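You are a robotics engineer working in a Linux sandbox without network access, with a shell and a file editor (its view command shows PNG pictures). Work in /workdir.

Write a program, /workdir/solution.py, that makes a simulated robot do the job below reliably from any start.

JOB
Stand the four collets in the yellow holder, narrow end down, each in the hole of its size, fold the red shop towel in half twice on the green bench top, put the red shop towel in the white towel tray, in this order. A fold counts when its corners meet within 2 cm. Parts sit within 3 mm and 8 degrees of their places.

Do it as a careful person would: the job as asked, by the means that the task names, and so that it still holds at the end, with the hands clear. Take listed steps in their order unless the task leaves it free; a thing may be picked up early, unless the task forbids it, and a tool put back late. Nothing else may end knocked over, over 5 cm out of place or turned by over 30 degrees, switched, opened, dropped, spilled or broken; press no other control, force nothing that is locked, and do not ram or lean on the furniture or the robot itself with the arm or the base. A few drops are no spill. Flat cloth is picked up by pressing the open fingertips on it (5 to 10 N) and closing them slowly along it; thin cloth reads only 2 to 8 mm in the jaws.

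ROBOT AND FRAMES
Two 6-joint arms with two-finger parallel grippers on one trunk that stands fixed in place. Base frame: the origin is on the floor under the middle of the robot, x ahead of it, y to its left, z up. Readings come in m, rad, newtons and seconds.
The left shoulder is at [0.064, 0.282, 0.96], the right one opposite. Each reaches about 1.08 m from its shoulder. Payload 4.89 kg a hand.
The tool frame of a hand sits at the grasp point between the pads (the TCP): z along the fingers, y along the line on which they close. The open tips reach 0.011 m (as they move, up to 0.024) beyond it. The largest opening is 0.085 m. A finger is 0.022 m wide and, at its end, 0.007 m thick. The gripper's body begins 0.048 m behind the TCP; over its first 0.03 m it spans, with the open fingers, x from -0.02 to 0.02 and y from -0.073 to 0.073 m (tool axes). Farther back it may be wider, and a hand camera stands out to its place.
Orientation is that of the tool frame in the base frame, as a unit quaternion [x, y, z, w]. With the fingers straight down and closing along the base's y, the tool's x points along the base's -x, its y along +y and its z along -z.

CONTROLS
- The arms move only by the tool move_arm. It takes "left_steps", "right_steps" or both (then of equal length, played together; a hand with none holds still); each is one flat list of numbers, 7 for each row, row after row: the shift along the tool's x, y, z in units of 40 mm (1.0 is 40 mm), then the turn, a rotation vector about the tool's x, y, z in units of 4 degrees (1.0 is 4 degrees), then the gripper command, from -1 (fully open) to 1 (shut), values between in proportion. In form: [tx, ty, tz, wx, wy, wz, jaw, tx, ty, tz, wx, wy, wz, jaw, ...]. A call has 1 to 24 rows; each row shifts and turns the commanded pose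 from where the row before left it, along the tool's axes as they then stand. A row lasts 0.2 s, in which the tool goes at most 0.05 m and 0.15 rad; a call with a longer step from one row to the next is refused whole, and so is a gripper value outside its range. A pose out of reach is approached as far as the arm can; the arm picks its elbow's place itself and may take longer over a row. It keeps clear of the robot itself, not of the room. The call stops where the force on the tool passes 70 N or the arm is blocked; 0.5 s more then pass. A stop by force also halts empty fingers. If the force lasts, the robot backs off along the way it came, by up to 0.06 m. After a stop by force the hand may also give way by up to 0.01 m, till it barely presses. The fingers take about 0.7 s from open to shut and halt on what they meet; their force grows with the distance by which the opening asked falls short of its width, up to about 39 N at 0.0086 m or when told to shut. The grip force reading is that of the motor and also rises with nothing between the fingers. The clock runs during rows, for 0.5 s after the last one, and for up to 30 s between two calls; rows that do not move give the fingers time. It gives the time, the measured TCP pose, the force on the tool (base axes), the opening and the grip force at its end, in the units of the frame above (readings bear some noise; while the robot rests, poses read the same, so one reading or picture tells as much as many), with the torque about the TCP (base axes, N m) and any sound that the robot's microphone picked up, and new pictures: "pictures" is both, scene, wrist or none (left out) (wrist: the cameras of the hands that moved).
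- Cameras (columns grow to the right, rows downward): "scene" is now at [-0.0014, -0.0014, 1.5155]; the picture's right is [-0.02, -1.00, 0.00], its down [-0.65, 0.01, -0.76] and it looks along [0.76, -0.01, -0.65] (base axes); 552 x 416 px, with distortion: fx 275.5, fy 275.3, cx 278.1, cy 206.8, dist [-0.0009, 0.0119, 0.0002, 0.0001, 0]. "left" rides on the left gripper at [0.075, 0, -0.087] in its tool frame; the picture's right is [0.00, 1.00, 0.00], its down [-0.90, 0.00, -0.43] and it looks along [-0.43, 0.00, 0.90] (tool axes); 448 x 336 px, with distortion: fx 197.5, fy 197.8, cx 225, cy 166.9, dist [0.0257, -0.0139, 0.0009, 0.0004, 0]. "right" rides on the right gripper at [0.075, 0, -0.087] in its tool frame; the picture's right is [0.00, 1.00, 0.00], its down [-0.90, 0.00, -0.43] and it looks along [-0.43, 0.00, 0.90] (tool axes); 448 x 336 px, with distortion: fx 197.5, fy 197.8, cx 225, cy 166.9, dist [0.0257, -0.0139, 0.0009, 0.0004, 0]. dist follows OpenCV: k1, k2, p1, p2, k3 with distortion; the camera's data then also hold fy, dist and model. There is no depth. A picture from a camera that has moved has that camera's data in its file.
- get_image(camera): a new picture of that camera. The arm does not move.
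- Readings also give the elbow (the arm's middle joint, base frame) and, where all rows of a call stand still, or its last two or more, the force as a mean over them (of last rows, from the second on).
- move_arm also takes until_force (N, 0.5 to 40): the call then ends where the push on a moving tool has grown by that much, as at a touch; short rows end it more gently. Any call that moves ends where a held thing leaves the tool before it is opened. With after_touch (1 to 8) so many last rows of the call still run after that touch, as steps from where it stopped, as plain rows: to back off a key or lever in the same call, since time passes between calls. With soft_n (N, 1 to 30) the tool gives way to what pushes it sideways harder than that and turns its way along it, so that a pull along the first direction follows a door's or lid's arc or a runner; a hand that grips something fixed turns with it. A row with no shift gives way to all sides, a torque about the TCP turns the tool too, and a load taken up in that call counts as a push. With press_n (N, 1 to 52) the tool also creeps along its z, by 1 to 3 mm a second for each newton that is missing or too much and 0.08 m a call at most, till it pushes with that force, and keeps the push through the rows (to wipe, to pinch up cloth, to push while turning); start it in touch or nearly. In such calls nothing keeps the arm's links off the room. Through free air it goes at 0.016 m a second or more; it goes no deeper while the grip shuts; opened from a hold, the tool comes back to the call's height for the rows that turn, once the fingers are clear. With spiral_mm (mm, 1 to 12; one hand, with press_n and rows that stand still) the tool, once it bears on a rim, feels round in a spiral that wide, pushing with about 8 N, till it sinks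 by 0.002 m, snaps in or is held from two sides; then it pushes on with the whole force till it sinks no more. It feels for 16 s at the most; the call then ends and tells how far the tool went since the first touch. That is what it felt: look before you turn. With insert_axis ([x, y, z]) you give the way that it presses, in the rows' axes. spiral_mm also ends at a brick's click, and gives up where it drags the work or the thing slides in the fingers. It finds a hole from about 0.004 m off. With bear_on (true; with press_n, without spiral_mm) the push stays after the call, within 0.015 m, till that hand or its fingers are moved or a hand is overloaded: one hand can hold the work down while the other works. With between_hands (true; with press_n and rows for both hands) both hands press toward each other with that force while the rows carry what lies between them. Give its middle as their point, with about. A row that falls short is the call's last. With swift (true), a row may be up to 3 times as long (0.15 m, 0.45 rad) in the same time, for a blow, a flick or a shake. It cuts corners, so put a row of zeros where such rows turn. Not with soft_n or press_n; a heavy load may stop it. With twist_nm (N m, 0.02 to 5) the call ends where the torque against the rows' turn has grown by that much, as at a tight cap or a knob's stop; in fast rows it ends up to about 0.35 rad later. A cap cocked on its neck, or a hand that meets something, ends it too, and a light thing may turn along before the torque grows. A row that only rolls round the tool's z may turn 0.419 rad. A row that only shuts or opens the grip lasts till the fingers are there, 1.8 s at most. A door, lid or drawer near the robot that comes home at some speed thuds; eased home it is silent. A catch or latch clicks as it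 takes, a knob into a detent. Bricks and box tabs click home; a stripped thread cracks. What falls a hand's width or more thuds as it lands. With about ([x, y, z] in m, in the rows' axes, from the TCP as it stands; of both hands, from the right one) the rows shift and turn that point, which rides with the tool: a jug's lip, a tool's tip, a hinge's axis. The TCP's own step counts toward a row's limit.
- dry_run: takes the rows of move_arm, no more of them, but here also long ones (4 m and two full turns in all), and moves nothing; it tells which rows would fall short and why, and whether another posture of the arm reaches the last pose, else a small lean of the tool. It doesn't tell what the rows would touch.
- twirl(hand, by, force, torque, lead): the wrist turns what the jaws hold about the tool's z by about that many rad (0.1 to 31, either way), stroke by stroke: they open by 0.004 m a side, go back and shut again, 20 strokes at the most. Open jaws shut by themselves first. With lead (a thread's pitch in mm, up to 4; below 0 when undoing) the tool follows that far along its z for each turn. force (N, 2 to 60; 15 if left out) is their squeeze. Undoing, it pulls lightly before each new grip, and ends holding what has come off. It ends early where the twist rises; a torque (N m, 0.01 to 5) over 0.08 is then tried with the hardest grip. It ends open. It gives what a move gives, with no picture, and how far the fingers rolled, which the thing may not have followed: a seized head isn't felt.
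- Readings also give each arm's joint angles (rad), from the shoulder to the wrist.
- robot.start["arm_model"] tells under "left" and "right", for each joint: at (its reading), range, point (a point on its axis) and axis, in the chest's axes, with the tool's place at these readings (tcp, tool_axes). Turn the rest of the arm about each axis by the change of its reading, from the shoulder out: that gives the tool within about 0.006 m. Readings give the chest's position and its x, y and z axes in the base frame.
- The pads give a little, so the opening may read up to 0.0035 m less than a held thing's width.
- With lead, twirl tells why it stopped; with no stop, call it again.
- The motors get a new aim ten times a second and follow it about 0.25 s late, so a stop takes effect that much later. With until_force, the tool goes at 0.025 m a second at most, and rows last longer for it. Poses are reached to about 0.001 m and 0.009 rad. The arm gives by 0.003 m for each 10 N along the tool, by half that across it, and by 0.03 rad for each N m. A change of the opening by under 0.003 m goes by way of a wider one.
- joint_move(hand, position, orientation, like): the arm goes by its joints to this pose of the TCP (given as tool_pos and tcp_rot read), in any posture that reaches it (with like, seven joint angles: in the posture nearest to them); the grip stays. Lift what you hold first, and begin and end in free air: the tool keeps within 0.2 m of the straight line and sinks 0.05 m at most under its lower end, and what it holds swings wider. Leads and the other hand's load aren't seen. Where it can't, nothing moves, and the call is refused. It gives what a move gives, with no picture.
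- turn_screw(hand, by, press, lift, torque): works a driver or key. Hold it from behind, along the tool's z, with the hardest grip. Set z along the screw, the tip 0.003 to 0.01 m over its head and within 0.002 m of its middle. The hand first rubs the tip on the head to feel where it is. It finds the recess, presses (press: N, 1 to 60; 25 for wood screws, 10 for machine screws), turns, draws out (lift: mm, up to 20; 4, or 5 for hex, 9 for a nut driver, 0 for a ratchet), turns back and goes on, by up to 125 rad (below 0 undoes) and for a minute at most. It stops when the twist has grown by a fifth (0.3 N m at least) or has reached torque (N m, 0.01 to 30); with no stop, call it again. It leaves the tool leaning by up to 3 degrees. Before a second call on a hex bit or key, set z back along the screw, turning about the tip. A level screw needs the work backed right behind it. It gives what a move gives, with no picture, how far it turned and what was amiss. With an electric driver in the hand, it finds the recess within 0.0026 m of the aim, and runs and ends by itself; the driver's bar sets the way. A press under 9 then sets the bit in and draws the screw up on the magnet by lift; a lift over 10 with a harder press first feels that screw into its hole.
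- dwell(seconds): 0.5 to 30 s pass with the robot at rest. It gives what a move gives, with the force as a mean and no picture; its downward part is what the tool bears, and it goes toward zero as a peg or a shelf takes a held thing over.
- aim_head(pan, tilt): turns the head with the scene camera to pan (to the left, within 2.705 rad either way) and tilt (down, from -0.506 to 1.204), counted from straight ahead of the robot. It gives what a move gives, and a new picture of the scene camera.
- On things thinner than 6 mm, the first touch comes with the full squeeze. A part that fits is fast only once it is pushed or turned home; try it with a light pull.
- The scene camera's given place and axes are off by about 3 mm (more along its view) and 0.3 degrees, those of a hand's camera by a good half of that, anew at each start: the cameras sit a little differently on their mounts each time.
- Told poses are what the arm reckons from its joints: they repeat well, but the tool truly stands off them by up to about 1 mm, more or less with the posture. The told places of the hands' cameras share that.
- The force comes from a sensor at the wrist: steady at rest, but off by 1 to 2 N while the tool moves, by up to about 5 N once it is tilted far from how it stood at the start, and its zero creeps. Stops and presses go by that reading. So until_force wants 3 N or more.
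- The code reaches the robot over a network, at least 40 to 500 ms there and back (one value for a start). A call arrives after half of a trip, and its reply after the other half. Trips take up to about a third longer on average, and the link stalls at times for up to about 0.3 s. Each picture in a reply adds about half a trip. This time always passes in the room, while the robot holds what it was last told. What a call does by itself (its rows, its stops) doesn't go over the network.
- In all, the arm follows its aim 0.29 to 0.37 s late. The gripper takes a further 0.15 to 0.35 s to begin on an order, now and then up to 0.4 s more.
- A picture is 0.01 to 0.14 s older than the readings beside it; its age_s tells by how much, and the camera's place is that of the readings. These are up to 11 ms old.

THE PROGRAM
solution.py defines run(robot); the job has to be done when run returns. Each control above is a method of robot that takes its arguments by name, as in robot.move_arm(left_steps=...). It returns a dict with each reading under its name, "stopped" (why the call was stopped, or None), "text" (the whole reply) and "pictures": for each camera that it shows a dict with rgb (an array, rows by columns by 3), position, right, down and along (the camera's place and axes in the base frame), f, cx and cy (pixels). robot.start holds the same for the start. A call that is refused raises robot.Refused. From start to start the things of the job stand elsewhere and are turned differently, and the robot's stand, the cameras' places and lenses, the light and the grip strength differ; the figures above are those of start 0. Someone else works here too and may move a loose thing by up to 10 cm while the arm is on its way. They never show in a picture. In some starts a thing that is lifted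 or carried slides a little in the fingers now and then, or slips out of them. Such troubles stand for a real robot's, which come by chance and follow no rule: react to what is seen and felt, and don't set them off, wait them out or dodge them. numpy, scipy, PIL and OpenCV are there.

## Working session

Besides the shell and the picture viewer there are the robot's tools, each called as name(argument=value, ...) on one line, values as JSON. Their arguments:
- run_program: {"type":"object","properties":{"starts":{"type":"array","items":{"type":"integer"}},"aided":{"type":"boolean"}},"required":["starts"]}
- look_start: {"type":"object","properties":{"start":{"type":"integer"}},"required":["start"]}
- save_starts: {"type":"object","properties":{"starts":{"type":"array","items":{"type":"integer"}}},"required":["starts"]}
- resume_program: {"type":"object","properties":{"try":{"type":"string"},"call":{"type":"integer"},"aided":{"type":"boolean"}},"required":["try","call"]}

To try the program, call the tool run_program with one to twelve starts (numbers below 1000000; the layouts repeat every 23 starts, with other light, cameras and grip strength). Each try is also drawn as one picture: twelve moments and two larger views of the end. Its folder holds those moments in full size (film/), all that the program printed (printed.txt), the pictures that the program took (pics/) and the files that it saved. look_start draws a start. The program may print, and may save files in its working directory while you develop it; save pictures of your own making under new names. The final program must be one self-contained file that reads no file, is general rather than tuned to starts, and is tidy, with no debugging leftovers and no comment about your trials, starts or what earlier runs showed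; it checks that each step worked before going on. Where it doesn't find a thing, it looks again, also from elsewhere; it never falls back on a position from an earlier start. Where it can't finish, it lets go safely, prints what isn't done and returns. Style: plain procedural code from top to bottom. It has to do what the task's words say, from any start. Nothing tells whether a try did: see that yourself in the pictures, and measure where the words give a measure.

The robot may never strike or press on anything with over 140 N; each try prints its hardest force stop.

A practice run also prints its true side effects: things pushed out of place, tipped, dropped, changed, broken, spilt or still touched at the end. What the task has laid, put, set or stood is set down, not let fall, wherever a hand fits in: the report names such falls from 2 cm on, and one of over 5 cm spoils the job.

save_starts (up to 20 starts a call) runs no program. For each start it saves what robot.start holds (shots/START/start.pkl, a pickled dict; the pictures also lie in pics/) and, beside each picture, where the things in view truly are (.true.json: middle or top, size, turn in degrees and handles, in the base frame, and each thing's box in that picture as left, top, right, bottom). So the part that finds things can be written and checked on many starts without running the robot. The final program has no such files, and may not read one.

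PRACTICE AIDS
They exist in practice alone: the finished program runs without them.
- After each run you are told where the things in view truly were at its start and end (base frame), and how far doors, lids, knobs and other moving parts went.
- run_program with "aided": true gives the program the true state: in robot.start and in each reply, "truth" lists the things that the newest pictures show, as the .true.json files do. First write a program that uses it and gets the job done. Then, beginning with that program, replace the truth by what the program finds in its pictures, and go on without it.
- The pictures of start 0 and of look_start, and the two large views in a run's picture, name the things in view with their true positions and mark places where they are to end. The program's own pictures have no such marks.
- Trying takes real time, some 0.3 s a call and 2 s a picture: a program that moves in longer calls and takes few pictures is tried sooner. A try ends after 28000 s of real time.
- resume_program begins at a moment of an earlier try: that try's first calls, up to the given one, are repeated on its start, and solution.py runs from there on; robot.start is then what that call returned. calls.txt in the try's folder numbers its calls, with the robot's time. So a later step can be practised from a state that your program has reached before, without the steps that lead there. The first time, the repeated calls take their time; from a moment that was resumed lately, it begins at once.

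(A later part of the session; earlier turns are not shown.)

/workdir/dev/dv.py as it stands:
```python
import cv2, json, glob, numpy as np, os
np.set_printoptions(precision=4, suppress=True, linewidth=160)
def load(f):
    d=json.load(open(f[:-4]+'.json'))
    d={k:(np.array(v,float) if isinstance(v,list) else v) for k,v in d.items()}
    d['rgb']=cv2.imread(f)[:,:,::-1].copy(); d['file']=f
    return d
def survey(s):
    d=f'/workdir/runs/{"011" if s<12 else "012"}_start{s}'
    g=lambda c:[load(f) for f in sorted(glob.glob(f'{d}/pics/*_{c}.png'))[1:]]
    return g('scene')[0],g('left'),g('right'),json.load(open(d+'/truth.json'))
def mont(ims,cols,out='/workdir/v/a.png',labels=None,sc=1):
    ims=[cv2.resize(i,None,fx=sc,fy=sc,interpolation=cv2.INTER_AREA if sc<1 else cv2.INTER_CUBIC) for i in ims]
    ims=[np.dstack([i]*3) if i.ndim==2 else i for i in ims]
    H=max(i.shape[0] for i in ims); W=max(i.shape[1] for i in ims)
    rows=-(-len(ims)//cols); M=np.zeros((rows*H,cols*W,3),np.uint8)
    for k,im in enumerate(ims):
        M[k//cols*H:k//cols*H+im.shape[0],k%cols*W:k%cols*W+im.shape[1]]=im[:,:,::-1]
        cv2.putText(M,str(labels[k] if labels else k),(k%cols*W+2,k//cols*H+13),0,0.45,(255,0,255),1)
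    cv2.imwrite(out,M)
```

```bash
cd /workdir; ls dev; wc -l dev/m_*.py dev/dbg.py; cat dev/m_motion.py
```

```text
base0.py
dbg.py
dv.py
e1.py
e10.py
e11.py
e12.py
e13.py
e14.py
e15.py
e16.py
e2.py
e3.py
e4.py
e5.py
e6.py
e7.py
e8.py
e9.py
fitc.py
m_cloth.py
m_collets.py
m_motion.py
m_outline.py
m_parts.py
m_survey.py
m_vision.py
mock.py
mont.py
old_cloth.py
ovs.py
show.py
stack.py
t1.py
t2.py
t3.py
  257 dev/m_cloth.py
  243 dev/m_collets.py
  252 dev/m_motion.py
   43 dev/m_outline.py
  146 dev/m_parts.py
  168 dev/m_survey.py
   99 dev/m_vision.py
   59 dev/dbg.py
 1267 total
import itertools

import cv2
import numpy as np
from scipy import ndimage, optimize
from scipy.spatial.transform import Rotation

HANDS = ("left", "right")
SIDE = {"left": 1, "right": -1}
OTHER = {"left": "right", "right": "left"}
OPEN = 0.085
TIP = 0.024
UP = np.array([0.0, 0.0, 1.0])
YAWS = np.radians(np.arange(-150, 151, 15))
ALL_ROUND = np.array([[np.cos(a), np.sin(a), 0] for a in np.arange(24) * np.pi / 12])
DOWNWARD = np.diag([-1.0, 1.0, -1.0])

CELL = 0.0015
CHART_CORNER = np.array([1.25, 0.85])
CHART_SHAPE = (500, 1134)

COLLETS = {"tiny": {"width": 0.021, "length": 0.0315, "face": 0.015, "bore": 0.008},
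           "small": {"width": 0.026, "length": 0.034, "face": 0.02, "bore": 0.012},
           "medium": {"width": 0.033, "length": 0.04, "face": 0.0265, "bore": 0.016},
           "large": {"width": 0.041, "length": 0.046, "face": 0.034, "bore": 0.02}}

HOLDER_HEIGHT, HOLE_FLOOR, TRAY_HEIGHT = 0.02, 0.006, 0.03

state = {}


class Stuck(Exception):
    """The step in hand cannot be finished."""


# ---------------------------------------------------------------- poses
# A pose is (x, y, z, lean x, lean y, yaw): the place of the shut fingertips, the way and the
# angle by which the fingers point off the plumb line, and the hand's turn about them.

def unit(v):
    return np.asarray(v, float) / max(np.linalg.norm(v), 1e-9)


def heading(angle):
    return np.array([np.cos(angle), np.sin(angle)])


def bearing(v):
    return float(np.arctan2(v[1], v[0]))


def wrap(angle):
    return (angle + np.pi) % (2 * np.pi) - np.pi


def across(v):
    return np.array([-v[1], v[0]])


def pose(xy, z, lean=(0.0, 0.0), yaw=0.0):
    return np.array([xy[0], xy[1], z, lean[0], lean[1], yaw], float)


def shifted(q, by):
    return q + np.r_[by, np.zeros(6 - len(by))]


def axes(q):
    turn = Rotation.from_rotvec([q[4], -q[3], 0]) * Rotation.from_rotvec([0, 0, q[5]])
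    return turn.as_matrix() @ DOWNWARD


def pose_from(tip, rot):
    lean = unit(rot[:2, 2]) * np.arccos(np.clip(-rot[2, 2], -1, 1))
    spin = Rotation.from_rotvec([-lean[1], lean[0], 0]).as_matrix() @ rot @ DOWNWARD
    return pose(tip, tip[2], lean, bearing(spin[:, 0]))


def where(hand):
    rot = Rotation.from_quat(state["reading"][hand + "_tcp_rot"]).as_matrix()
    return pose_from(np.array(state["reading"][hand + "_tool_pos"]) + TIP * rot[:, 2], rot)


def opening(hand):
    return state["reading"][hand + "_grip_width"]


def force(hand):
    return np.array(state["reading"][hand + "_wrist_force"])


def tip_shortfall(width):
    """How far the open fingertips stay behind the place of the shut ones."""
    return float(np.interp(width, [0, 0.02, 0.04, 0.06, OPEN], [0, 0.0004, 0.002, 0.0055, 0.013]))


def arm_joints(hand, q):
    """Middles of the wrist joints and of the elbow, and what is left of the reach or of the wrist's range."""
    along = axes(q)[:, 2]
    base = np.array([0.06, 0.42 * SIDE[hand], 0.96])
    wrist = q[:3] - (0.242 + TIP) * along
    out = (wrist - base)[:2]
    ahead = heading(bearing(out) + SIDE[hand] * np.arcsin(min(1, 0.134 / np.linalg.norm(out))))
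    normal = np.r_[across(ahead), 0]
    knuckle = wrist - 0.1 * unit(np.cross(along, normal))
    cuff = knuckle + SIDE[hand] * 0.134 * normal
    span = np.linalg.norm(cuff - base)
    way = (cuff - base) / span
    foot = min(0.425, (0.425 ** 2 - 0.392 ** 2 + span ** 2) / (2 * span))
    elbow = base + foot * way + np.sqrt(0.425 ** 2 - foot ** 2) * np.cross(way, normal)
    bend = bearing([(cuff - elbow)[:2] @ ahead, (elbow - cuff)[2]]) + bearing([-along[2], along[:2] @ ahead])
    return wrist, knuckle, cuff, elbow, min(0.817 - span, 0.2 * (3.19 - bend))


def reaches(hand, q, margin=0.012):
    return arm_joints(hand, q)[4] > margin


def arm_balls(hand, q):
    """Balls (x, y, z, radius) that cover the hand, its camera and the forearm."""
    rot = axes(q)
    wrist, knuckle, cuff, elbow, _ = arm_joints(hand, q)
    own = np.array([[0, 0, -0.02, 0.025], [0, 0.035, -0.08, 0.035], [0, -0.035, -0.08, 0.035],
                    [0.075, 0, -0.115, 0.035], [0, 0, -0.14, 0.048], [0, 0, -0.2, 0.048],
                    [0, 0, -0.28, 0.055]])
    balls = [np.r_[q[:3] + rot @ b[:3], b[3]] for b in own]
    for a, b, count in ((wrist, knuckle, 2), (knuckle, cuff, 2), (cuff, elbow, 6)):
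        balls += [np.r_[a + (b - a) * (k + 1) / count, 0.055] for k in range(count)]
    return np.array(balls)


def ball_gap(a, b):
    return np.min(np.linalg.norm(a[:, None, :3] - b[None, :, :3], axis=2) - a[:, None, 3] - b[None, :, 3], initial=1)


def gap_between(poses):
    return ball_gap(*(arm_balls(hand, poses[hand]) for hand in HANDS))


def headroom(hand, q):
    """How far the arm, but for its fingers, stays from the bench and from what stands on it."""
    balls = arm_balls(hand, q)[1:]
    off = np.hypot(np.maximum(state["front"] - balls[:, 0], 0), np.maximum(balls[:, 2] - state["bench"], 0))
    return min(np.min(off - balls[:, 3]), ball_gap(balls, state["obstacles"]))


def finger_room(q, width, others):
    """How far the fingers, opened so wide, stay from the balls given."""
    own = np.array([[x, side * (width / 2 + r - 0.001), -z - tip_shortfall(width), r] for side in (1, -1)
                    for x, z, r in ((0.007, 0.005, 0.005), (0, 0.005, 0.005), (-0.007, 0.005, 0.005),
                                    (0.006, 0.018, 0.006), (-0.006, 0.018, 0.006), (0, 0.042, 0.014))])
    return ball_gap(np.c_[q[:3] + own[:, :3] @ axes(q).T, own[:, 3]], others)


def outward(hand, xy):
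    return unit(np.asarray(xy[:2]) - [0.06, 0.3 * SIDE[hand]])


def within_reach(hand, q):
    """The pose with its fingers leant away from the shoulder as far as the reach demands."""
    for part in np.linspace(0, 1, 19):
        leant = pose(q, q[2], (1 - part) * q[3:5] + part * 0.9 * outward(hand, q), q[5])
        if reaches(hand, leant):
            break
    return leant


# ---------------------------------------------------------------- moving

def rows_between(poses, widths):
    rows = []
    for a, b, width in zip(poses, poses[1:], widths):
        ra, rb = axes(a), axes(b)
        shift = ra.T @ ((b[:3] - TIP * rb[:, 2]) - (a[:3] - TIP * ra[:, 2]))
        turn = Rotation.from_matrix(ra.T @ rb).as_rotvec()
        rows += [*(shift / 0.04), *(turn / np.radians(4)), np.clip(1 - 2 * width / OPEN, -1, 1)]
    return [float(value) for value in rows]


def play(tracks, widths, **options):
    """Runs each hand through its poses, one a row; returns why it stopped, or None."""
    count = len(next(iter(tracks.values())))
    size = int(np.ceil(count / np.ceil(count / 24)))
    last = {hand: where(hand) for hand in tracks}
    for first in range(0, count, size):
        steps = {}
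        for hand, track in tracks.items():
            part, jaws = track[first:first + size], widths[hand][first:first + size]
            steps[hand + "_steps"] = rows_between([last[hand], *part], jaws)
            last[hand], state["jaws"][hand] = part[-1], jaws[-1]
        state["reading"] = state["robot"].move_arm(**steps, **options)
        if state["reading"]["stopped"]:
            break
    return state["reading"]["stopped"]


def travel(stations, step=0.045, turn=0.13, width=None, rest=0, **options):
    """Takes the hands named in the stations through them together, on straight lines."""
    last = {hand: where(hand) for hand in stations[0]}
    tracks = {hand: [] for hand in last}
    for station in stations:
        count = 1
        for hand, q in station.items():
            far = np.linalg.norm((q - last[hand])[:3])
            angle = np.linalg.norm((q - last[hand])[3:5]) + abs(q[5] - last[hand][5])
            count = max(count, int(np.ceil(max(far / step, angle / turn, (far + TIP * angle) / 0.048))))
        for hand, q in station.items():
            tracks[hand] += list(np.linspace(last[hand], q, count + 1)[1:])
            last[hand] = q
    tracks = {hand: track + track[-1:] * rest for hand, track in tracks.items()}
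    widths = {hand: [state["jaws"][hand] if width is None else width] * len(tracks[hand]) for hand in tracks}
    return play(tracks, widths, **options)


def go(hand, *poses, **options):
    return travel([{hand: q} for q in poses], **options)


def set_jaws(hands, width, rest=1):
    return travel([{hand: where(hand) for hand in hands}], width=width, rest=rest)


def dwell(seconds):
    state["reading"] = state["robot"].dwell(seconds=seconds)


def squeeze(hands):
    """Shuts the jaws and waits until their force has built up."""
    set_jaws(hands, 0, rest=2)
    for _ in range(8):
        if all(state["reading"][hand + "_grip_force"] > 15 or opening(hand) < 0.0004 for hand in hands):
            break
        note("  wait", [(opening(hand), state["reading"][hand + "_grip_force"]) for hand in hands])
        set_jaws(hands, 0)


def picture(camera):
    """A new picture, with the camera's place put right by the error found for it."""
    pic = dict(state["robot"].get_image(camera=camera)["pictures"][camera])
    view = np.array([pic["right"], pic["down"], pic["along"]])
    pic["position"] = np.array(pic["position"]) - state["camera error"].get(camera, np.zeros(3)) @ view
    return pic



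def correct_camera(camera, pic, error):
    view = np.array([pic["right"], pic["down"], pic["along"]])
    state["camera error"][camera] = state["camera error"].get(camera, 0) + view @ error


def park(hands):
    travel([{hand: pose((0.55, 0.55 * SIDE[hand]), 1.05, yaw=-SIDE[hand] * 1.2) for hand in hands}])
```

```bash
cd /workdir; cat dev/m_cloth.py; cat dev/e16.py; cat dev/dbg.py
```

```text
# ---------------------------------------------------------------- seeing the towel
SHORT, LONG = 0.293, 0.402
PLEAT = 0.04
OVERHANG, BITE, INSET = 0.026, 0.023, 0.014


def red_cells(pic):
    colours, seen = chart(pic, state["bench"] + 0.002)
    return is_red(cv2.GaussianBlur(colours, (0, 0), 0.8)) & seen & ~is_yellow(colours), seen


def view_towel():
    """Both hand cameras look down on the towel; what stands off the bench shows as their difference."""
    for again in (False, True):
        if again:
            look_round("towel")
        x, y = np.clip(state["towel"], [0.7, -0.2], [0.8, 0.2])
        travel([{hand: within_reach(hand, pose((x, y + 0.1 * SIDE[hand]), state["bench"] + 0.3, (0, -0.15 * SIDE[hand]),
                                               -SIDE[hand] * np.pi / 2)) for hand in HANDS}], width=OPEN, rest=1)
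        pics = [picture(hand) for hand in HANDS]
        (a, sees_a), (b, sees_b) = map(red_cells, pics)
        mask = largest_patch((a | ~sees_a) & (b | ~sees_b) & (a | b))
        if mask.sum() * CELL ** 2 > 0.008:
            break
    else:
        raise Stuck("cannot see the towel")
    raised = cells_of((a ^ b) & sees_a & sees_b)
    rim = outline_of(mask)
    corners = corners_of(rim)
    for corner in corners:
        corner["raised"] = np.sum(np.linalg.norm(raised - corner["tip"], axis=1) < 0.04) * CELL ** 2 / 0.08
        corner["doubt"] += max(corner["raised"] - 0.002, 0) / 0.002
    state["towel"] = cells_of(mask).mean(0)
    view = {"mask": mask, "rim": rim, "corners": corners, "area": mask.sum() * CELL ** 2, "box": box_around(rim, 0)}
    show_view(view, pics)
    return view


def corner_close_up(pic, tip, inward, within):
    """The tip of the towel's square corner near the place given, or None."""
    red = red_cells(pic)[0] & (np.linalg.norm(chart_points(0)[..., :2] - tip, axis=2) < within + 0.06)
    if red.sum() < 200:
        return None
    near = [corner for corner in corners_of(outline_of(largest_patch(red)), 35)
            if np.linalg.norm(corner["tip"] - tip) < within and corner["inward"] @ inward > 0.85]
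    best = min(near, key=lambda corner: corner["doubt"], default=None)
    note(" tip", tip, best and (best["tip"], best["doubt"]))
    return best["tip"] if best is not None and best["doubt"] < 4 else None


def near_hem(view, length):
    """Left and right end of the straight edge of that length, between square corners, that most faces the robot."""
    hems = []
    for a, b in itertools.permutations([corner for corner in view["corners"] if corner["doubt"] < 4], 2):
        run = (b["index"] - a["index"]) % len(view["rim"]) * 0.001
        line = a["tip"] - b["tip"]
        if abs(np.linalg.norm(line) - length) < 0.015 and run < length + 0.02 and unit(line)[1] > -0.3:
            hems.append((a["tip"], b["tip"]))
    return max(hems, key=lambda hem: hem[0][1] - hem[1][1], default=None)


# ---------------------------------------------------------------- handling the towel

def holds_cloth(hand):
    return 0.0006 < opening(hand) < 0.02


def lift_hands(hands, height):
    travel([{hand: within_reach(hand, shifted(where(hand), height * UP)) for hand in hands}], step=0.02)


def pinch_pose(hand, corner):
    """Cost and pose of the easiest way to set both open fingertips on the corner, one behind the other."""
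    spot, best = corner["tip"] + (0.013 + PLEAT / 2) * corner["inward"], (np.inf, None)
    for flip, twist, lean in itertools.product((1, -1), (0, 0.25, -0.25, 0.5, -0.5), np.arange(-0.75, 0.76, 0.125)):
        yaw = wrap(bearing(corner["inward"]) + flip * np.pi / 2 + twist)
        cost = 2 * abs(twist) + abs(lean) + 0.05 * abs(yaw + SIDE[hand] * 1.2)
        q = pose(spot, state["bench"] + 0.011 * abs(np.sin(lean)) - tip_shortfall(PLEAT), lean * heading(yaw), yaw)
        if (cost < best[0] and abs(yaw) < 2.6 and spot[0] > state["front"] + 0.025 and reaches(hand, shifted(q, 0.05 * UP), 0.02)
                and headroom(hand, q) > 0.01 and finger_room(q, PLEAT, state["obstacles"]) > 0.008
                and min(outside_box(state[name], spot) for name in ("tray", "holder")) > 0.02):
            best = (cost, q)
    return best


def pinch(hand, q):
    """Presses the open fingertips on the cloth and closes them slowly along it."""
    go(hand, shifted(q, 0.07 * UP), shifted(q, 0.02 * UP), width=PLEAT, rest=1)
    pic = picture(hand)
    if is_red(sample(pic, (q[:3] + lattice(0.008, 0.002))[None])).mean() < 0.6:
        return False
    go(hand, shifted(q, -0.008 * UP), step=0.0025, until_force=4)
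    here = where(hand)
    if here[2] > q[2] + 0.015:
        return False
    widths = [PLEAT] * 4 + list(np.linspace(PLEAT, 0, 11)[1:]) + [0] * 5
    play({hand: [here] * len(widths)}, {hand: widths}, press_n=7, insert_axis=(axes(here).T @ -UP).tolist())
    squeeze([hand])
    note("pinch", hand, q, here[2], opening(hand))
    return holds_cloth(hand)


def draw_out(view):
    """Takes the likeliest corner, lets the towel hang from it in front of the bench and draws it over the edge."""
    choices = []
    for corner, hand in itertools.product(sorted(view["corners"], key=lambda corner: corner["doubt"])[:6], HANDS):
        cost, q = pinch_pose(hand, corner)
        tried = sum(np.linalg.norm(corner["tip"] - tip) < 0.03 for tip in state["pinched"])
        choices.append((cost + corner["doubt"] + 2 * tried, hand, q, corner["tip"]))
    cost, hand, q, tip = min(choices, key=lambda choice: choice[0], default=[np.inf] * 4)
    if cost == np.inf:
        raise Stuck("cannot get hold of the towel")
    state["pinched"].append(tip)
    park([OTHER[hand]])
    if pinch(hand, q):
        front, length = state["front"], np.hypot(SHORT, LONG) - 0.045

        def at(x, height):
            return within_reach(hand, pose((x, state["lane"]), state["bench"] + height, yaw=np.pi / 2 * np.sign(q[5])))

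        end = max(x for x in np.arange(0.8, front + 0.06 + length, 0.005)
                  if reaches(hand, at(x, 0.015)) and np.linalg.norm(at(x, 0.015)[3:5]) < 0.8)
        rest = front + 0.06 + length - end
        lift_hands([hand], 0.07)
        for poses, step in (([at(min(state["towel"][0], 0.85), 0.28), at(front + 0.06, length + 0.02)], 0.035),
                            ([at(front - 0.08, length), at(front - 0.08, 0.2), at(front - 0.07, 0.04)], 0.035),
                            ([at(x, 0.03) for x in np.linspace(front + 0.1, end, 4)], 0.025),
                            ([at(end - 0.01, 0.03 + 1.5 * rest), at(end, 0.015)], 0.025)):
            if holds_cloth(hand):
                go(hand, *poses, step=step)
        state["towel"] = np.array([0.82, state["lane"]])
    set_jaws([hand], PLEAT)
    lift_hands([hand], 0.08)


def slide(spots, pivot, goal, turn):
    """With fingertips on two spots, moves the towel so that the pivot comes to the goal and turns it about that."""
    def track(yaw, tilt):
        stations = []
        for part in np.linspace(0, 1, 6):
            spin = np.c_[heading(part * turn), across(heading(part * turn))]
            left, right = (pivot + part * (goal - pivot) + spin @ (spot - pivot) for spot in spots)
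            stations.append({hand: within_reach(hand, pose(xy, state["bench"], -SIDE[hand] * tilt * unit(left - right),
                                                           bearing(left - right) - np.pi / 2 - SIDE[hand] * yaw))
                             for hand, xy in zip(HANDS, (left, right))})
        return stations

    def room(stations):
        return min(min(0.025, gap_between(poses), *(headroom(hand, q) + 0.015 for hand, q in poses.items())) for poses in stations)

    stations = max((track(yaw, tilt) for tilt in (0, 0.15, 0.3) for yaw in (0, np.pi / 2)), key=room)
    for height in (0.08, 0.018):
        travel([{hand: shifted(q, height * UP) for hand, q in stations[0].items()}], width=0.02)
    for hand, q in stations[0].items():
        go(hand, shifted(q, -0.01 * UP), step=0.0025, until_force=3)
    rise = {hand: where(hand)[2] - state["bench"] for hand in HANDS}
    travel([{hand: shifted(q, rise[hand] * UP) for hand, q in poses.items()} for poses in stations[:1] * 2 + stations],
           step=0.012, turn=0.08, press_n=5)
    note("slide", goal - pivot, turn, room(stations), list(rise.values()))
    lift_hands(HANDS, 0.04)


def slide_hem(left, right, x):
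    """Brings the hem square across the lane at x; a large turn is made in part, about the towel's middle."""
    turn = wrap(np.pi / 2 - bearing(left - right))
    along = unit(left - right)
    if abs(turn) > 0.9:
        middle, turn = state["towel"], np.sign(turn) * 0.9
        spots = [middle + side * 0.075 * heading(np.pi / 2 - turn / 2) for side in (1, -1)]
        slide(spots, middle, np.array([state["front"] + 0.19, state["lane"]]), turn)
    else:
        spots = [end - side * 0.035 * along - 0.05 * across(along) for end, side in ((left, 1), (right, -1))]
        slide(spots, (left + right) / 2, np.array([x, state["lane"]]), turn)


def edge_pose(hand, y, yaw):
    """The flattest pose in which the hand meets the bench's front edge from the robot's side."""
    for lean in np.arange(1.45, 0.9, -0.02):
        q = pose((state["front"] - 0.006, y), state["bench"] + 0.001, (lean, 0), yaw)
        if reaches(hand, shifted(q, [-0.03, 0, -0.01]), 0.005):
            break
    return q


def grip_overhang(poses):
    """Lifts the cloth that juts over the bench's edge with the lower finger and shuts the upper one on it."""
    def lower_pad_at(x, z, width):
        return {hand: shifted(q, [x, 0, z] + axes(q)[:, 2] * tip_shortfall(width) + np.cross(axes(q)[:, 2], [0, width / 2, 0]))
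                for hand, q in poses.items()}

    travel([lower_pad_at(-0.035, 0.06, 0.055), lower_pad_at(-0.04, -0.033, 0.055)], width=0.055)
    travel([lower_pad_at(0.001, -0.033, 0.055)], step=0.015)
    travel([lower_pad_at(0.001, -0.02, 0.055), lower_pad_at(-0.005, -0.011, 0.055), lower_pad_at(-0.009, 0, 0.055)], step=0.005)
    widths = list(np.linspace(0.055, 0.01, 7)) + [0.01] * 3
    play({hand: [lower_pad_at(-0.009, 0, width)[hand] for width in widths[:-1]] for hand in poses},
         {hand: widths[1:] for hand in poses})
    travel([lower_pad_at(0, -0.002, 0.01)], step=0.004)
    snap("jaws", *poses)
    squeeze(poses)
    note("gripped", [(where(hand)[:4], opening(hand)) for hand in poses])
    return all(map(holds_cloth, poses))


def release(hands, way):
    """Opens the jaws with one finger standing still and the other moving the way given, then lifts the hands."""
    widths = list(np.linspace(0, 0.045, 8)[1:]) + [0.045] * 3
    play({hand: [shifted(where(hand), way * width / 2) for width in [0, 0] + widths[:-2]] for hand in hands},
         {hand: widths for hand in hands})
    lift_hands(hands, 0.05)


def fold_over(length):
    """Draws the towel, held by two corners, flat over the bench's edge and lays those corners back on the other two."""
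    front, half = state["front"], length / 2
    span = where("left")[1] - where("right")[1]
    origin, ahead = np.array([front, state["lane"]]), heading(0)

    def at(x, height, lean=0.0):
        return {hand: within_reach(hand, pose(origin + x * ahead + SIDE[hand] * span / 2 * across(ahead), state["bench"] + height,
                                              lean * ahead, bearing(ahead) - SIDE[hand] * np.pi / 2)) for hand in HANDS}

    def arc(middle, degrees, lean=0.0):
        return at(*([middle, 0] + (half - 0.028) * heading(np.radians(degrees))), lean)

    for stations, step in (([at(-0.03, 0.1, 1.1), at(-0.06, length - 0.02, 0.2), at(-0.09, length - 0.07), at(-0.07, 0.04)], 0.035),
                           ([at(half, 0.03), at(length - 0.025, 0.08)], 0.025),
                           ([arc(half + 0.035, degrees) for degrees in (50, 70, 90, 105)], 0.02)):
        if all(map(holds_cloth, HANDS)):
            travel(stations, step=step, rest=1)
            snap("fold", "left", size=0)
    tips = [corner_close_up(picture(hand), origin + [0.035, SIDE[hand] * (span / 2 + INSET)], unit([1, -SIDE[hand]]), 0.05)
            for hand in HANDS]
    snap("target", *HANDS, size=2)
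    if all(tip is not None for tip in tips):
        origin, ahead = np.mean(tips, 0), across(unit(tips[1] - tips[0]))
    travel([arc(half, 135, 0.2), arc(half, 155, 0.2), arc(half, 168, 0.1)], step=0.015)
    travel([at(BITE, 0.006)], step=0.01, rest=1)
    snap("down", *HANDS)
    release(HANDS, -ahead)
    snap("free", *HANDS)


def fold(view, width, length):
    """One move towards folding the towel across its length; tells whether that was the fold itself."""
    left, right = near_hem(view, width)
    middle = (left + right) / 2
    if abs(left[0] - right[0]) > 0.03 or np.linalg.norm(middle - [state["front"] + 0.04, state["lane"]]) > 0.03:
        slide_hem(left, right, state["front"] + 0.035)
        return False
    slide_hem(left, right, state["front"] - OVERHANG)
    reach = np.linalg.norm(left - right) / 2 - INSET
    if grip_overhang({hand: edge_pose(hand, state["lane"] + SIDE[hand] * reach, -SIDE[hand] * np.pi / 2) for hand in HANDS}):
        fold_over(length)
        return True
    raise Stuck("missed")
def run(robot):
    begin(robot)
    try:
        survey(); note("lane",state["lane"],state["front"],state["bench"])
        folds=0
        for k in range(12):
            view=view_towel()
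            if folds==2: break
            if folds==1:
                if near_hem(view,LONG/2) is None: break
                folds+=fold(view,LONG/2,SHORT)
            elif near_hem(view,SHORT) is not None: folds+=fold(view,SHORT,LONG)
            else: draw_out(view)
    except Stuck as e: log("STUCK",e)


import time, json, re, pickle
np.set_printoptions(precision=3, suppress=True, linewidth=200)
def log(*a):
    with open("log.txt","a") as f: print("%.0f"%state["reading"]["time"],*a,file=f)
def note(*a): log(re.sub(r'np.float\d\d|array|[(),]','',re.sub(r'(\.\d{4})\d+',r'\1',' '.join(map(str,a)))))
class Counting:
    def __init__(s,r): s.r=r; s.n=0; s.start=r.start; s.Refused=r.Refused
    def __getattr__(s,k):
        def f(**a):
            s.n+=1; out=getattr(s.r,k)(**a)
            state.setdefault("T",{}).update({x["name"]:x for x in out.get("truth",[])})
            return out
        return f
def begin(robot, saved=None):
    state.update(bench=0.74, pinched=[], met=set(), collets={}); state["camera error"]={}
    if saved: state.update(pickle.load(open(saved,"rb")))
    state.update(robot=Counting(robot), reading=robot.start)
    if "left_tool_pos" not in robot.start: dwell(0.5)
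    state["jaws"] = {h: (opening(h) if opening(h) > 0.012 else 0) for h in HANDS}
def keep(tag):
    pickle.dump({k:v for k,v in state.items() if k not in ("robot","reading")},open(f"state_{tag}.pkl","wb"))
def true_corners():
    t=state.get("T",{}).get("red shop towel")
    return np.array(t["own_corners"]) if t else np.zeros((4,3))
def mism(C):
    D=np.linalg.norm(C[:,None]-C,axis=2)*1000
    return "d "+" ".join("%.0f"%D[i,j] for i,j in((0,3),(1,2),(0,1),(2,3),(0,2),(1,3)))
def mm(C): return " ".join("%.0f,%.0f,%.0f"%tuple(1000*(c-[0,0,0.74])) for c in C)
CROPS=[]
def snap(tag,*cams,size=1):
    for cam in cams:
        im=np.asarray(picture(cam)["rgb"])[:,:,::-1]
        if size==0: continue
        im=cv2.resize(im[130:250,145:305] if size==1 else im,(240,180),interpolation=cv2.INTER_CUBIC if size==1 else cv2.INTER_AREA)
        cv2.putText(im,"%.0f %s"%(state["reading"]["time"],tag),(2,12),0,0.45,(255,0,255),1); CROPS.append(im)
        c=CROPS+[CROPS[0]*0]*(-len(CROPS)%8)
        cv2.imwrite("crops.png",np.vstack([np.hstack(c[i:i+8]) for i in range(0,len(c),8)]))
    C=true_corners(); log("   T",tag,mm(C),mism(C))
VIEWS=[0]
def show_view(view,pics):
    C=true_corners(); VIEWS[0]+=1; tag="%02d"%VIEWS[0]
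    ims=[chart(p,0.742) for p in pics]
    left=(chart_points(0)[...,1]>state["towel"][1])&ims[0][1]|~ims[1][1]
    im=np.ascontiguousarray(np.where(left[...,None],ims[0][0],ims[1][0]).astype(np.uint8))
    P=lambda xy:tuple(np.round(to_cells(xy)).astype(int).tolist())
    for k in view["corners"]:
        if k["doubt"]<8: cv2.putText(im,"%.1f"%k["doubt"],P(k["tip"]-0.015*k["inward"]+[0,0.015]),0,0.4,(0,0,0),1)
    for k,c in enumerate(C): cv2.circle(im,P(c),2,(0,0,255),-1)
    a=to_cells([1.14,state["lane"]+0.27]).astype(int)
    cv2.imwrite(f"ov_{tag}.png",im[a[1]:a[1]+380,a[0]:a[0]+360,::-1]); keep(tag)
    log("VIEW",tag,"call",state["robot"].n,"area %.2f"%(view["area"]/SHORT/LONG),(2000*view["box"]["half"]).round(),mm(C),mism(C))
_play=play
def play(tracks, widths, **o):
    r=_play(tracks, widths, **o)
    off={h:np.linalg.norm((where(h)-t[-1])[:3]) for h,t in tracks.items()}
    if (r and "until_force" not in o) or (not r and max(off.values())>0.006 and "press_n" not in o): note("  !!",r and r[:75],[round(v,3) for v in off.values()],[where(h) for h in tracks],"gap %.3f"%gap_between({h:where(h) for h in HANDS}))
    return r
```

```bash
cd /workdir; cat dev/m_vision.py dev/m_survey.py dev/m_outline.py; cat L.sh dev/ovs.py
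```

```text
# ---------------------------------------------------------------- pictures

def project(pic, points):
    rel = np.asarray(points, float) - pic["position"]
    depth = np.maximum(rel @ pic["along"], 1e-3)
    x, y = rel @ pic["right"] / depth, rel @ pic["down"] / depth
    k1, k2, p1, p2, k3 = pic["dist"]
    r2 = np.minimum(x * x + y * y, 2.6)
    gain = 1 + r2 * (k1 + r2 * (k2 + r2 * k3))
    u = x * gain + 2 * p1 * x * y + p2 * (r2 + 2 * x * x)
    v = y * gain + p1 * (r2 + 2 * y * y) + 2 * p2 * x * y
    pixels = np.stack([pic["cx"] + pic["f"] * u, pic["cy"] + pic["fy"] * v], -1)
    return np.where((x * x + y * y < 9)[..., None], pixels, -1000.0)


def rays(pic, pixels):
    lens = np.array([[pic["f"], 0, pic["cx"]], [0, pic["fy"], pic["cy"]], [0, 0, 1]])
    flat = cv2.undistortPoints(np.asarray(pixels, float).reshape(-1, 1, 2), lens, np.asarray(pic["dist"], float))
    return flat[:, 0] @ np.array([pic["right"], pic["down"]]) + pic["along"]


def on_plane(pic, pixels, z):
    ways = rays(pic, pixels)
    return (pic["position"] + ways * ((z - pic["position"][2]) / np.minimum(ways[:, 2:], -1e-3)))[:, :2]


def sample(pic, points, image=None):
    """What the picture (or an image of its size) shows at a 2-d array of points in the room."""
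    image = pic["rgb"] if image is None else image
    return cv2.remap(np.asarray(image, np.float32), project(pic, points).astype(np.float32), None, cv2.INTER_LINEAR)


def past_fingers(pic):
    """The pixels of a hand's camera that its own wide-open fingers leave free."""
    outline = np.array([[-1.3, 0.45], [-0.78, 0.36], [-0.64, 0.33], [-0.45, 0.1], [-0.31, 0.1], [-0.3, 0.3],
                        [-0.42, 0.6], [0, 0.6], [0, 1], [-1.3, 1]])
    free = np.ones(pic["rgb"].shape[:2], np.uint8)
    for side in (1, -1):
        cv2.fillPoly(free, [(outline * [side, 1] * pic["f"] + [pic["cx"], pic["cy"]]).astype(np.int32)], 0)
    return free


def chart_points(z):
    rows, cols = np.mgrid[:CHART_SHAPE[0], :CHART_SHAPE[1]]
    return np.dstack([CHART_CORNER[0] - rows * CELL, CHART_CORNER[1] - cols * CELL, np.full(rows.shape, z)])


def to_cells(xy):
    return ((CHART_CORNER - np.asarray(xy)[..., :2]) / CELL)[..., ::-1]


def from_cells(cells):
    return CHART_CORNER - np.asarray(cells, float)[..., ::-1] * CELL


def chart(pic, z, hand_camera=True):
    """The picture as seen from straight above on the level z, and where it shows that level."""
    pixels = project(pic, chart_points(z)).astype(np.float32)
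    free = past_fingers(pic) if hand_camera else np.ones(pic["rgb"].shape[:2])
    both = cv2.remap(np.dstack([pic["rgb"], free]).astype(np.float32), pixels, None, cv2.INTER_LINEAR)
    return both[..., :3], both[..., 3] > 0.99


def shares(rgb):
    rgb = np.asarray(rgb, np.float32)
    return np.moveaxis(rgb / (rgb.sum(-1, keepdims=True) + 20), -1, 0)


def is_red(rgb):
    r, g, b = shares(rgb)
    return (r - g > 0.065) & (g - b < 0.04 + 0.3 * (r - g))


def is_yellow(rgb):
    r, g, b = shares(rgb)
    return (b < 0.72 * g) & (r > 0.88 * g) & (r < 1.4 * g) & (g > 0.3)


def is_green(rgb):
    r, g, b = shares(rgb)
    return (g - r > 0.025) & (g - b > 0.01) & (2 * g - r - b > 0.09)


def disc(radius):
    size = 2 * int(round(radius / CELL)) + 1
    return cv2.getStructuringElement(cv2.MORPH_ELLIPSE, (size, size))


def largest_patch(mask):
    labels, count = ndimage.label(mask)
    if count == 0:
        return np.zeros(mask.shape, bool)
    return ndimage.binary_fill_holes(labels == 1 + np.argmax(np.bincount(labels.ravel())[1:]))


def cells_of(mask):
    return from_cells(np.argwhere(mask)[:, ::-1])



# ---------------------------------------------------------------- the bench and what stands on it

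def hull_of(mask):
    hull = np.zeros(mask.shape, np.uint8)
    if mask.any():
        cv2.fillConvexPoly(hull, cv2.convexHull(cv2.findNonZero(mask.astype(np.uint8))), 1)
    return hull


def box_around(points, height):
    """Middle, long axis and half sizes of the smallest box round the points."""
    corners = cv2.boxPoints(cv2.minAreaRect(points.astype(np.float32))).astype(float)
    sides = sorted((corners[1] - corners[0], corners[2] - corners[1]), key=np.linalg.norm, reverse=True)
    return {"middle": corners.mean(0), "axis": unit(sides[0]) * (1 if sides[0][0] > 0 else -1), "height": height,
            "half": np.linalg.norm(sides, axis=1) / 2}


def box_points(box, step, inset=0.0):
    """A grid over the box's top, and which of its points lie on the rim."""
    a, b = np.meshgrid(*(np.linspace(inset - half, half - inset, int(2 * (half - inset) / step) + 2) for half in box["half"]))
    flat = box["middle"] + np.outer(a, box["axis"]) + np.outer(b, across(box["axis"]))
    rim = (abs(a) > a.max() - 1e-6) | (abs(b) > b.max() - 1e-6)
    return np.c_[flat, np.full(len(flat), state["bench"] + box["height"])], rim.ravel()


def outside_box(box, points):
    """How far the points lie outside the box, seen from above; less than zero inside."""
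    over = abs((np.asarray(points)[..., :2] - box["middle"]) @ np.c_[box["axis"], across(box["axis"])]) - box["half"]
    return np.linalg.norm(np.maximum(over, 0), axis=-1) + np.minimum(over.max(-1), 0)


def solid_patch(mask):
    return largest_patch(cv2.morphologyEx(largest_patch(mask).astype(np.uint8), cv2.MORPH_OPEN, disc(0.012)))


def read_scene(pic):
    """The bench's front, the holder, the tray and the towel's middle, as far as the head's picture shows them."""
    colours, seen = chart(pic, state["bench"] + TRAY_HEIGHT, False)
    green = is_green(colours) & seen
    if green.sum() < 5000:
        return {}
    plain = np.median(colours[green], 0)
    green = solid_patch(green & (colours[..., 1] > 0.75 * plain[1]))
    bench = (hull_of(green) > 0) & seen
    bright = (colours[..., ::2] > 1.3 * plain[::2]).all(2)
    yellow = is_yellow(colours)
    holder, tray, towel = (cells_of(solid_patch(mask & bench))
                           for mask in (yellow, bright & ~yellow & ~is_green(colours), is_red(colours) & ~bright))
    found = {"front": np.percentile(cells_of(green)[:, 0], 1) + 0.02, "top": bench, "bare": green} if green.any() else {}
    if len(holder) * CELL ** 2 > 0.008:
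        found["holder"] = box_around(holder, HOLDER_HEIGHT)
    if len(tray) * CELL ** 2 > 0.04:
        found["tray"] = box_around(tray, TRAY_HEIGHT)
    if len(towel):
        found["towel"] = towel.mean(0)
    return found


def look_round(*wanted):
    """With the arms out of the way, the head looks until it has seen the things named."""
    park(HANDS)
    found = {}
    for pan, tilt in ((0, 0.72), (-0.4, 0.7), (0.4, 0.7), (0, 0.95)):
        state["reading"] = state["robot"].aim_head(pan=pan, tilt=tilt)
        found = {**read_scene(state["reading"]["pictures"]["scene"]), **found}
        if all(name in found for name in wanted):
            state.update({name: found[name] for name in wanted})
            return
    raise Stuck("cannot see the " + ", the ".join(name for name in wanted if name not in found))


def note_obstacles(but=None):
    """Balls along the rims of holder and tray and over the collets."""
    balls = []
    for name in ("holder", "tray"):
        points, rim = box_points(state[name], 0.008, 0.004)
        balls += [np.r_[point - 0.004 * UP, 0.004] for point in points[rim]]
    for kind, (middle, axis) in state["collets"].items():
        radius, length = COLLETS[kind]["width"] / 2, COLLETS[kind]["length"]
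        balls += [np.r_[middle + part * length * axis, radius] for part in (0.25, -0.1) if kind != but]
    state["obstacles"] = np.array(balls)


def eye_pose(hand, xy, height, yaw):
    """A pose whose fingers point at the place from so high above the bench."""
    q = within_reach(hand, pose(xy, state["bench"] + height, yaw=yaw))
    return within_reach(hand, shifted(q, -0.5 * height * q[3:5]))


def measure_bench():
    """Touches the bench beside the holder for its height and looks at its front edge from close by."""
    y = state["holder"]["middle"][1] - 0.15
    go("left", eye_pose("left", (state["front"], y), 0.12, -np.pi / 2), width=OPEN, rest=1)
    pic = picture("left")
    colours, seen = chart(pic, state["bench"])
    room = cv2.distanceTransform((is_green(cv2.GaussianBlur(colours, (0, 0), 1)) & seen).astype(np.uint8), cv2.DIST_L2, 3)
    room[chart_points(0)[..., 0] > state["front"] + 0.15] = 0
    spot = pose(cells_of(room == room.max())[0], state["bench"], yaw=-np.pi / 2)
    go("left", shifted(spot, 0.1 * UP), shifted(spot, 0.04 * UP), width=0.02, rest=1)
    if not go("left", shifted(spot, -0.04 * UP), step=0.0025, until_force=4):
        raise Stuck("cannot feel the bench")
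    note("touch", where("left"), force("left"))
    state["bench"] = where("left")[2] + tip_shortfall(0.02)
    go("left", shifted(where("left"), 0.1 * UP))
    xs = state["front"] + np.arange(-0.06, 0.06, 0.0005)
    strip = sample(pic, np.array([[[x, y + dy, state["bench"]] for x in xs] for dy in np.arange(0, 0.1, 0.002)]))
    r, g, b = np.median(shares(strip), 1)
    state["front"] = xs[np.argmax(ndimage.gaussian_filter1d(2 * g - r - b, 4, order=1))]


def measure_holes():
    """Looks at the holes from opposite sides; half of what the views differ by is the camera's error."""
    holder = state["holder"]
    if "holes" in state: return  # DEBUG
    centres, _ = box_points(holder, 0.0015, 0.01)
    for height in (0.065, 0.08, 0.1):
        views = []
        for turn in (-np.pi / 2, np.pi / 2):
            go("left", eye_pose("left", holder["middle"], HOLDER_HEIGHT + height, bearing(holder["axis"]) + turn),
               width=OPEN, rest=1)
            pic = picture("left")
            views.append(holes_in(pic, centres))
        note("holes", [v is not None and (v[0, :2], v[3, :2]) for v in views])
        if all(view is not None for view in views) and abs(views[0] - views[1]).max() < 0.015:
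            state["holes"] = dict(zip(COLLETS, np.mean(views, 0)[:, :3]))
            first, last = state["holes"]["tiny"][:2], state["holes"]["large"][:2]
            holder.update(middle=(first + last) / 2, axis=unit(last - first) * np.sign((last - first) @ holder["axis"]))
            correct_camera("left", pic, (views[1] - views[0]).mean(0)[:3] / 2)
            return
    raise Stuck("cannot see the holder's four holes")


def tray_from_above(pic, tray):
    colours, seen = chart(pic, state["bench"] + TRAY_HEIGHT)
    off = outside_box(tray, chart_points(0))
    tint = np.log((colours[..., 0] + 10) / (colours[..., 1] + 10))
    inner, outer = (np.median(tint[zone]) for zone in (off < -0.04, (off > 0.02) & (off < 0.04)))
    white = seen & (off < 0.025) & (abs(tint - inner) < 0.6 * (inner - outer))
    points = cells_of(solid_patch(cv2.morphologyEx(white.astype(np.uint8), cv2.MORPH_CLOSE, disc(0.006))))
    return box_around(points, TRAY_HEIGHT) if len(points) else None


def measure_tray():
    """Takes the tray's place, and the right camera's error, from two opposite views above it."""
    tray, views = state["tray"], []
    for turn in (-np.pi / 2, np.pi / 2):
        go("right", eye_pose("right", tray["middle"], 0.24, bearing(tray["axis"]) + turn), width=OPEN, rest=1)
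        pic = picture("right")
        views.append(tray_from_above(pic, tray))
    note("tray", [view and (view["middle"], view["half"]) for view in views])
    if all(view is not None and abs(view["half"] - tray["half"]).max() < 0.02 for view in views):
        tray.update({key: (views[0][key] + views[1][key]) / 2 for key in tray})
        if abs(views[0]["half"] - views[1]["half"]).max() < 0.003:
            correct_camera("right", pic, np.r_[views[1]["middle"] - views[0]["middle"], 0] / 2)
    low = box_points(tray, 0.02)[0][:, 1].max()
    high = box_points(state["holder"], 0.02)[0][:, 1].min()
    spare = max((high - low) / 2 - 0.215, 0)
    state["lane"] = (low + high) / 2 + np.clip(-(low + high) / 2, -spare, spare)
    note_obstacles()


def survey():
    look_round("front", "top", "bare", "holder", "tray", "towel")
    measure_bench()
    measure_tray()
    park(["right"])

# ---------------------------------------------------------------- the towel's outline

def outline_of(mask):
    """The patch's rim, anticlockwise from above, as points one millimetre apart."""
    fine = cv2.resize(cv2.GaussianBlur(mask.astype(np.float32), (0, 0), 0.7), None, fx=3, fy=3) > 0.42
    rim = max(cv2.findContours(fine.astype(np.uint8), cv2.RETR_EXTERNAL, cv2.CHAIN_APPROX_NONE)[0], key=len)
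    rim = ndimage.gaussian_filter1d(from_cells((rim[:, 0] - 1) / 3), 2, axis=0, mode="wrap")
    if cv2.contourArea(rim.astype(np.float32), oriented=True) < 0:
        rim = rim[::-1]
    run = np.r_[0, np.cumsum(np.linalg.norm(np.diff(rim, axis=0), axis=1))]
    marks = np.arange(0, run[-1], 0.001)
    return np.stack([np.interp(marks, run, rim[:, k]) for k in (0, 1)], -1)


def line_through(points):
    """Middle, direction (first to last) and scatter of the best line through the points."""
    middle = points.mean(0)
    _, spread, ways = np.linalg.svd(points - middle, full_matrices=False)
    return middle, ways[0] * np.sign(ways[0] @ (points[-1] - points[0])), spread[1] / np.sqrt(len(points))


def corner_at(rim, index, arm=45):
    (a, u, rough_a), (b, v, rough_b) = (line_through(rim.take(index + way * np.arange(6, arm), 0, mode="wrap"))
                                         for way in (1, -1))
    inward = unit(u + v)
    near = rim.take(index + np.arange(-12, 13), 0, mode="wrap")
    meet = a + u * (across(v) @ (b - a)) / (across(v) @ u + 1e-9)
    blunt = np.min((near - meet) @ inward)
    return {"index": index, "tip": meet + inward * (blunt - 0.002), "inward": inward, "blunt": abs(blunt),
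            "angle": np.arccos(np.clip(u @ v, -1, 1)), "rough": rough_a + rough_b}


def corners_of(rim, arm=45):
    """The sharp outward bends of the rim, each with a doubt that is low for a flat square corner."""
    ahead, behind = np.roll(rim, -25, 0) - rim, np.roll(rim, 25, 0) - rim
    angle = np.arctan2(ahead[:, 0] * behind[:, 1] - ahead[:, 1] * behind[:, 0], (ahead * behind).sum(1)) % (2 * np.pi)
    peaks = np.flatnonzero((angle == ndimage.minimum_filter1d(angle, 51, mode="wrap")) & (angle < 2.5))
    found = [corner_at(rim, index, arm) for index in peaks]
    for corner in found:
        corner["doubt"] = (abs(corner["angle"] - np.pi / 2) / 0.2 + corner["rough"] / 0.001
                           + max(corner["blunt"] - 0.002, 0) / 0.003)
    return [corner for corner in found if np.linalg.norm(corner["tip"] - rim[corner["index"]]) < 0.02]
d=${1:-$(ls -d /workdir/runs/* | tail -1)}; echo $d; sed 's/np.float64//g;s/array//g;s/ top 0.*open [0-9.]*//;s/\b0\././g;s/, /,/g' $d/log.txt | awk '{k=$0; sub(/^[0-9]+ /,"",k); if(!(k in seen)) print; seen[k]=1}' | cut -c1-${2:-200}
import sys; sys.path.insert(0,'/workdir/dev')
from dv import *
# ovs.py scale run [run...] : one row a try
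rows=[]
for r in sys.argv[2:]:
    for d in sorted(glob.glob(f'/workdir/runs/{r}*' if '_' not in r else f'/workdir/runs/{r}'),key=lambda d:int(d.split('start')[-1])):
        rows.append((d.split('start')[-1],sorted(glob.glob(d+'/ov_*.png'))))
n=max(len(f) for _,f in rows); ims=[];lab=[]
cols=min(n,int(2000/(360*float(sys.argv[1]))))
for s,fs in rows:
    for k in range(-(-len(fs)//cols)*cols):
        ims.append(cv2.imread(fs[k])[:,:,::-1] if k<len(fs) else np.zeros((8,8,3),np.uint8)); lab.append(s+' '+os.path.basename(fs[k])[3:-4] if k<len(fs) else '')
mont(ims,cols,labels=lab,sc=float(sys.argv[1]))
```

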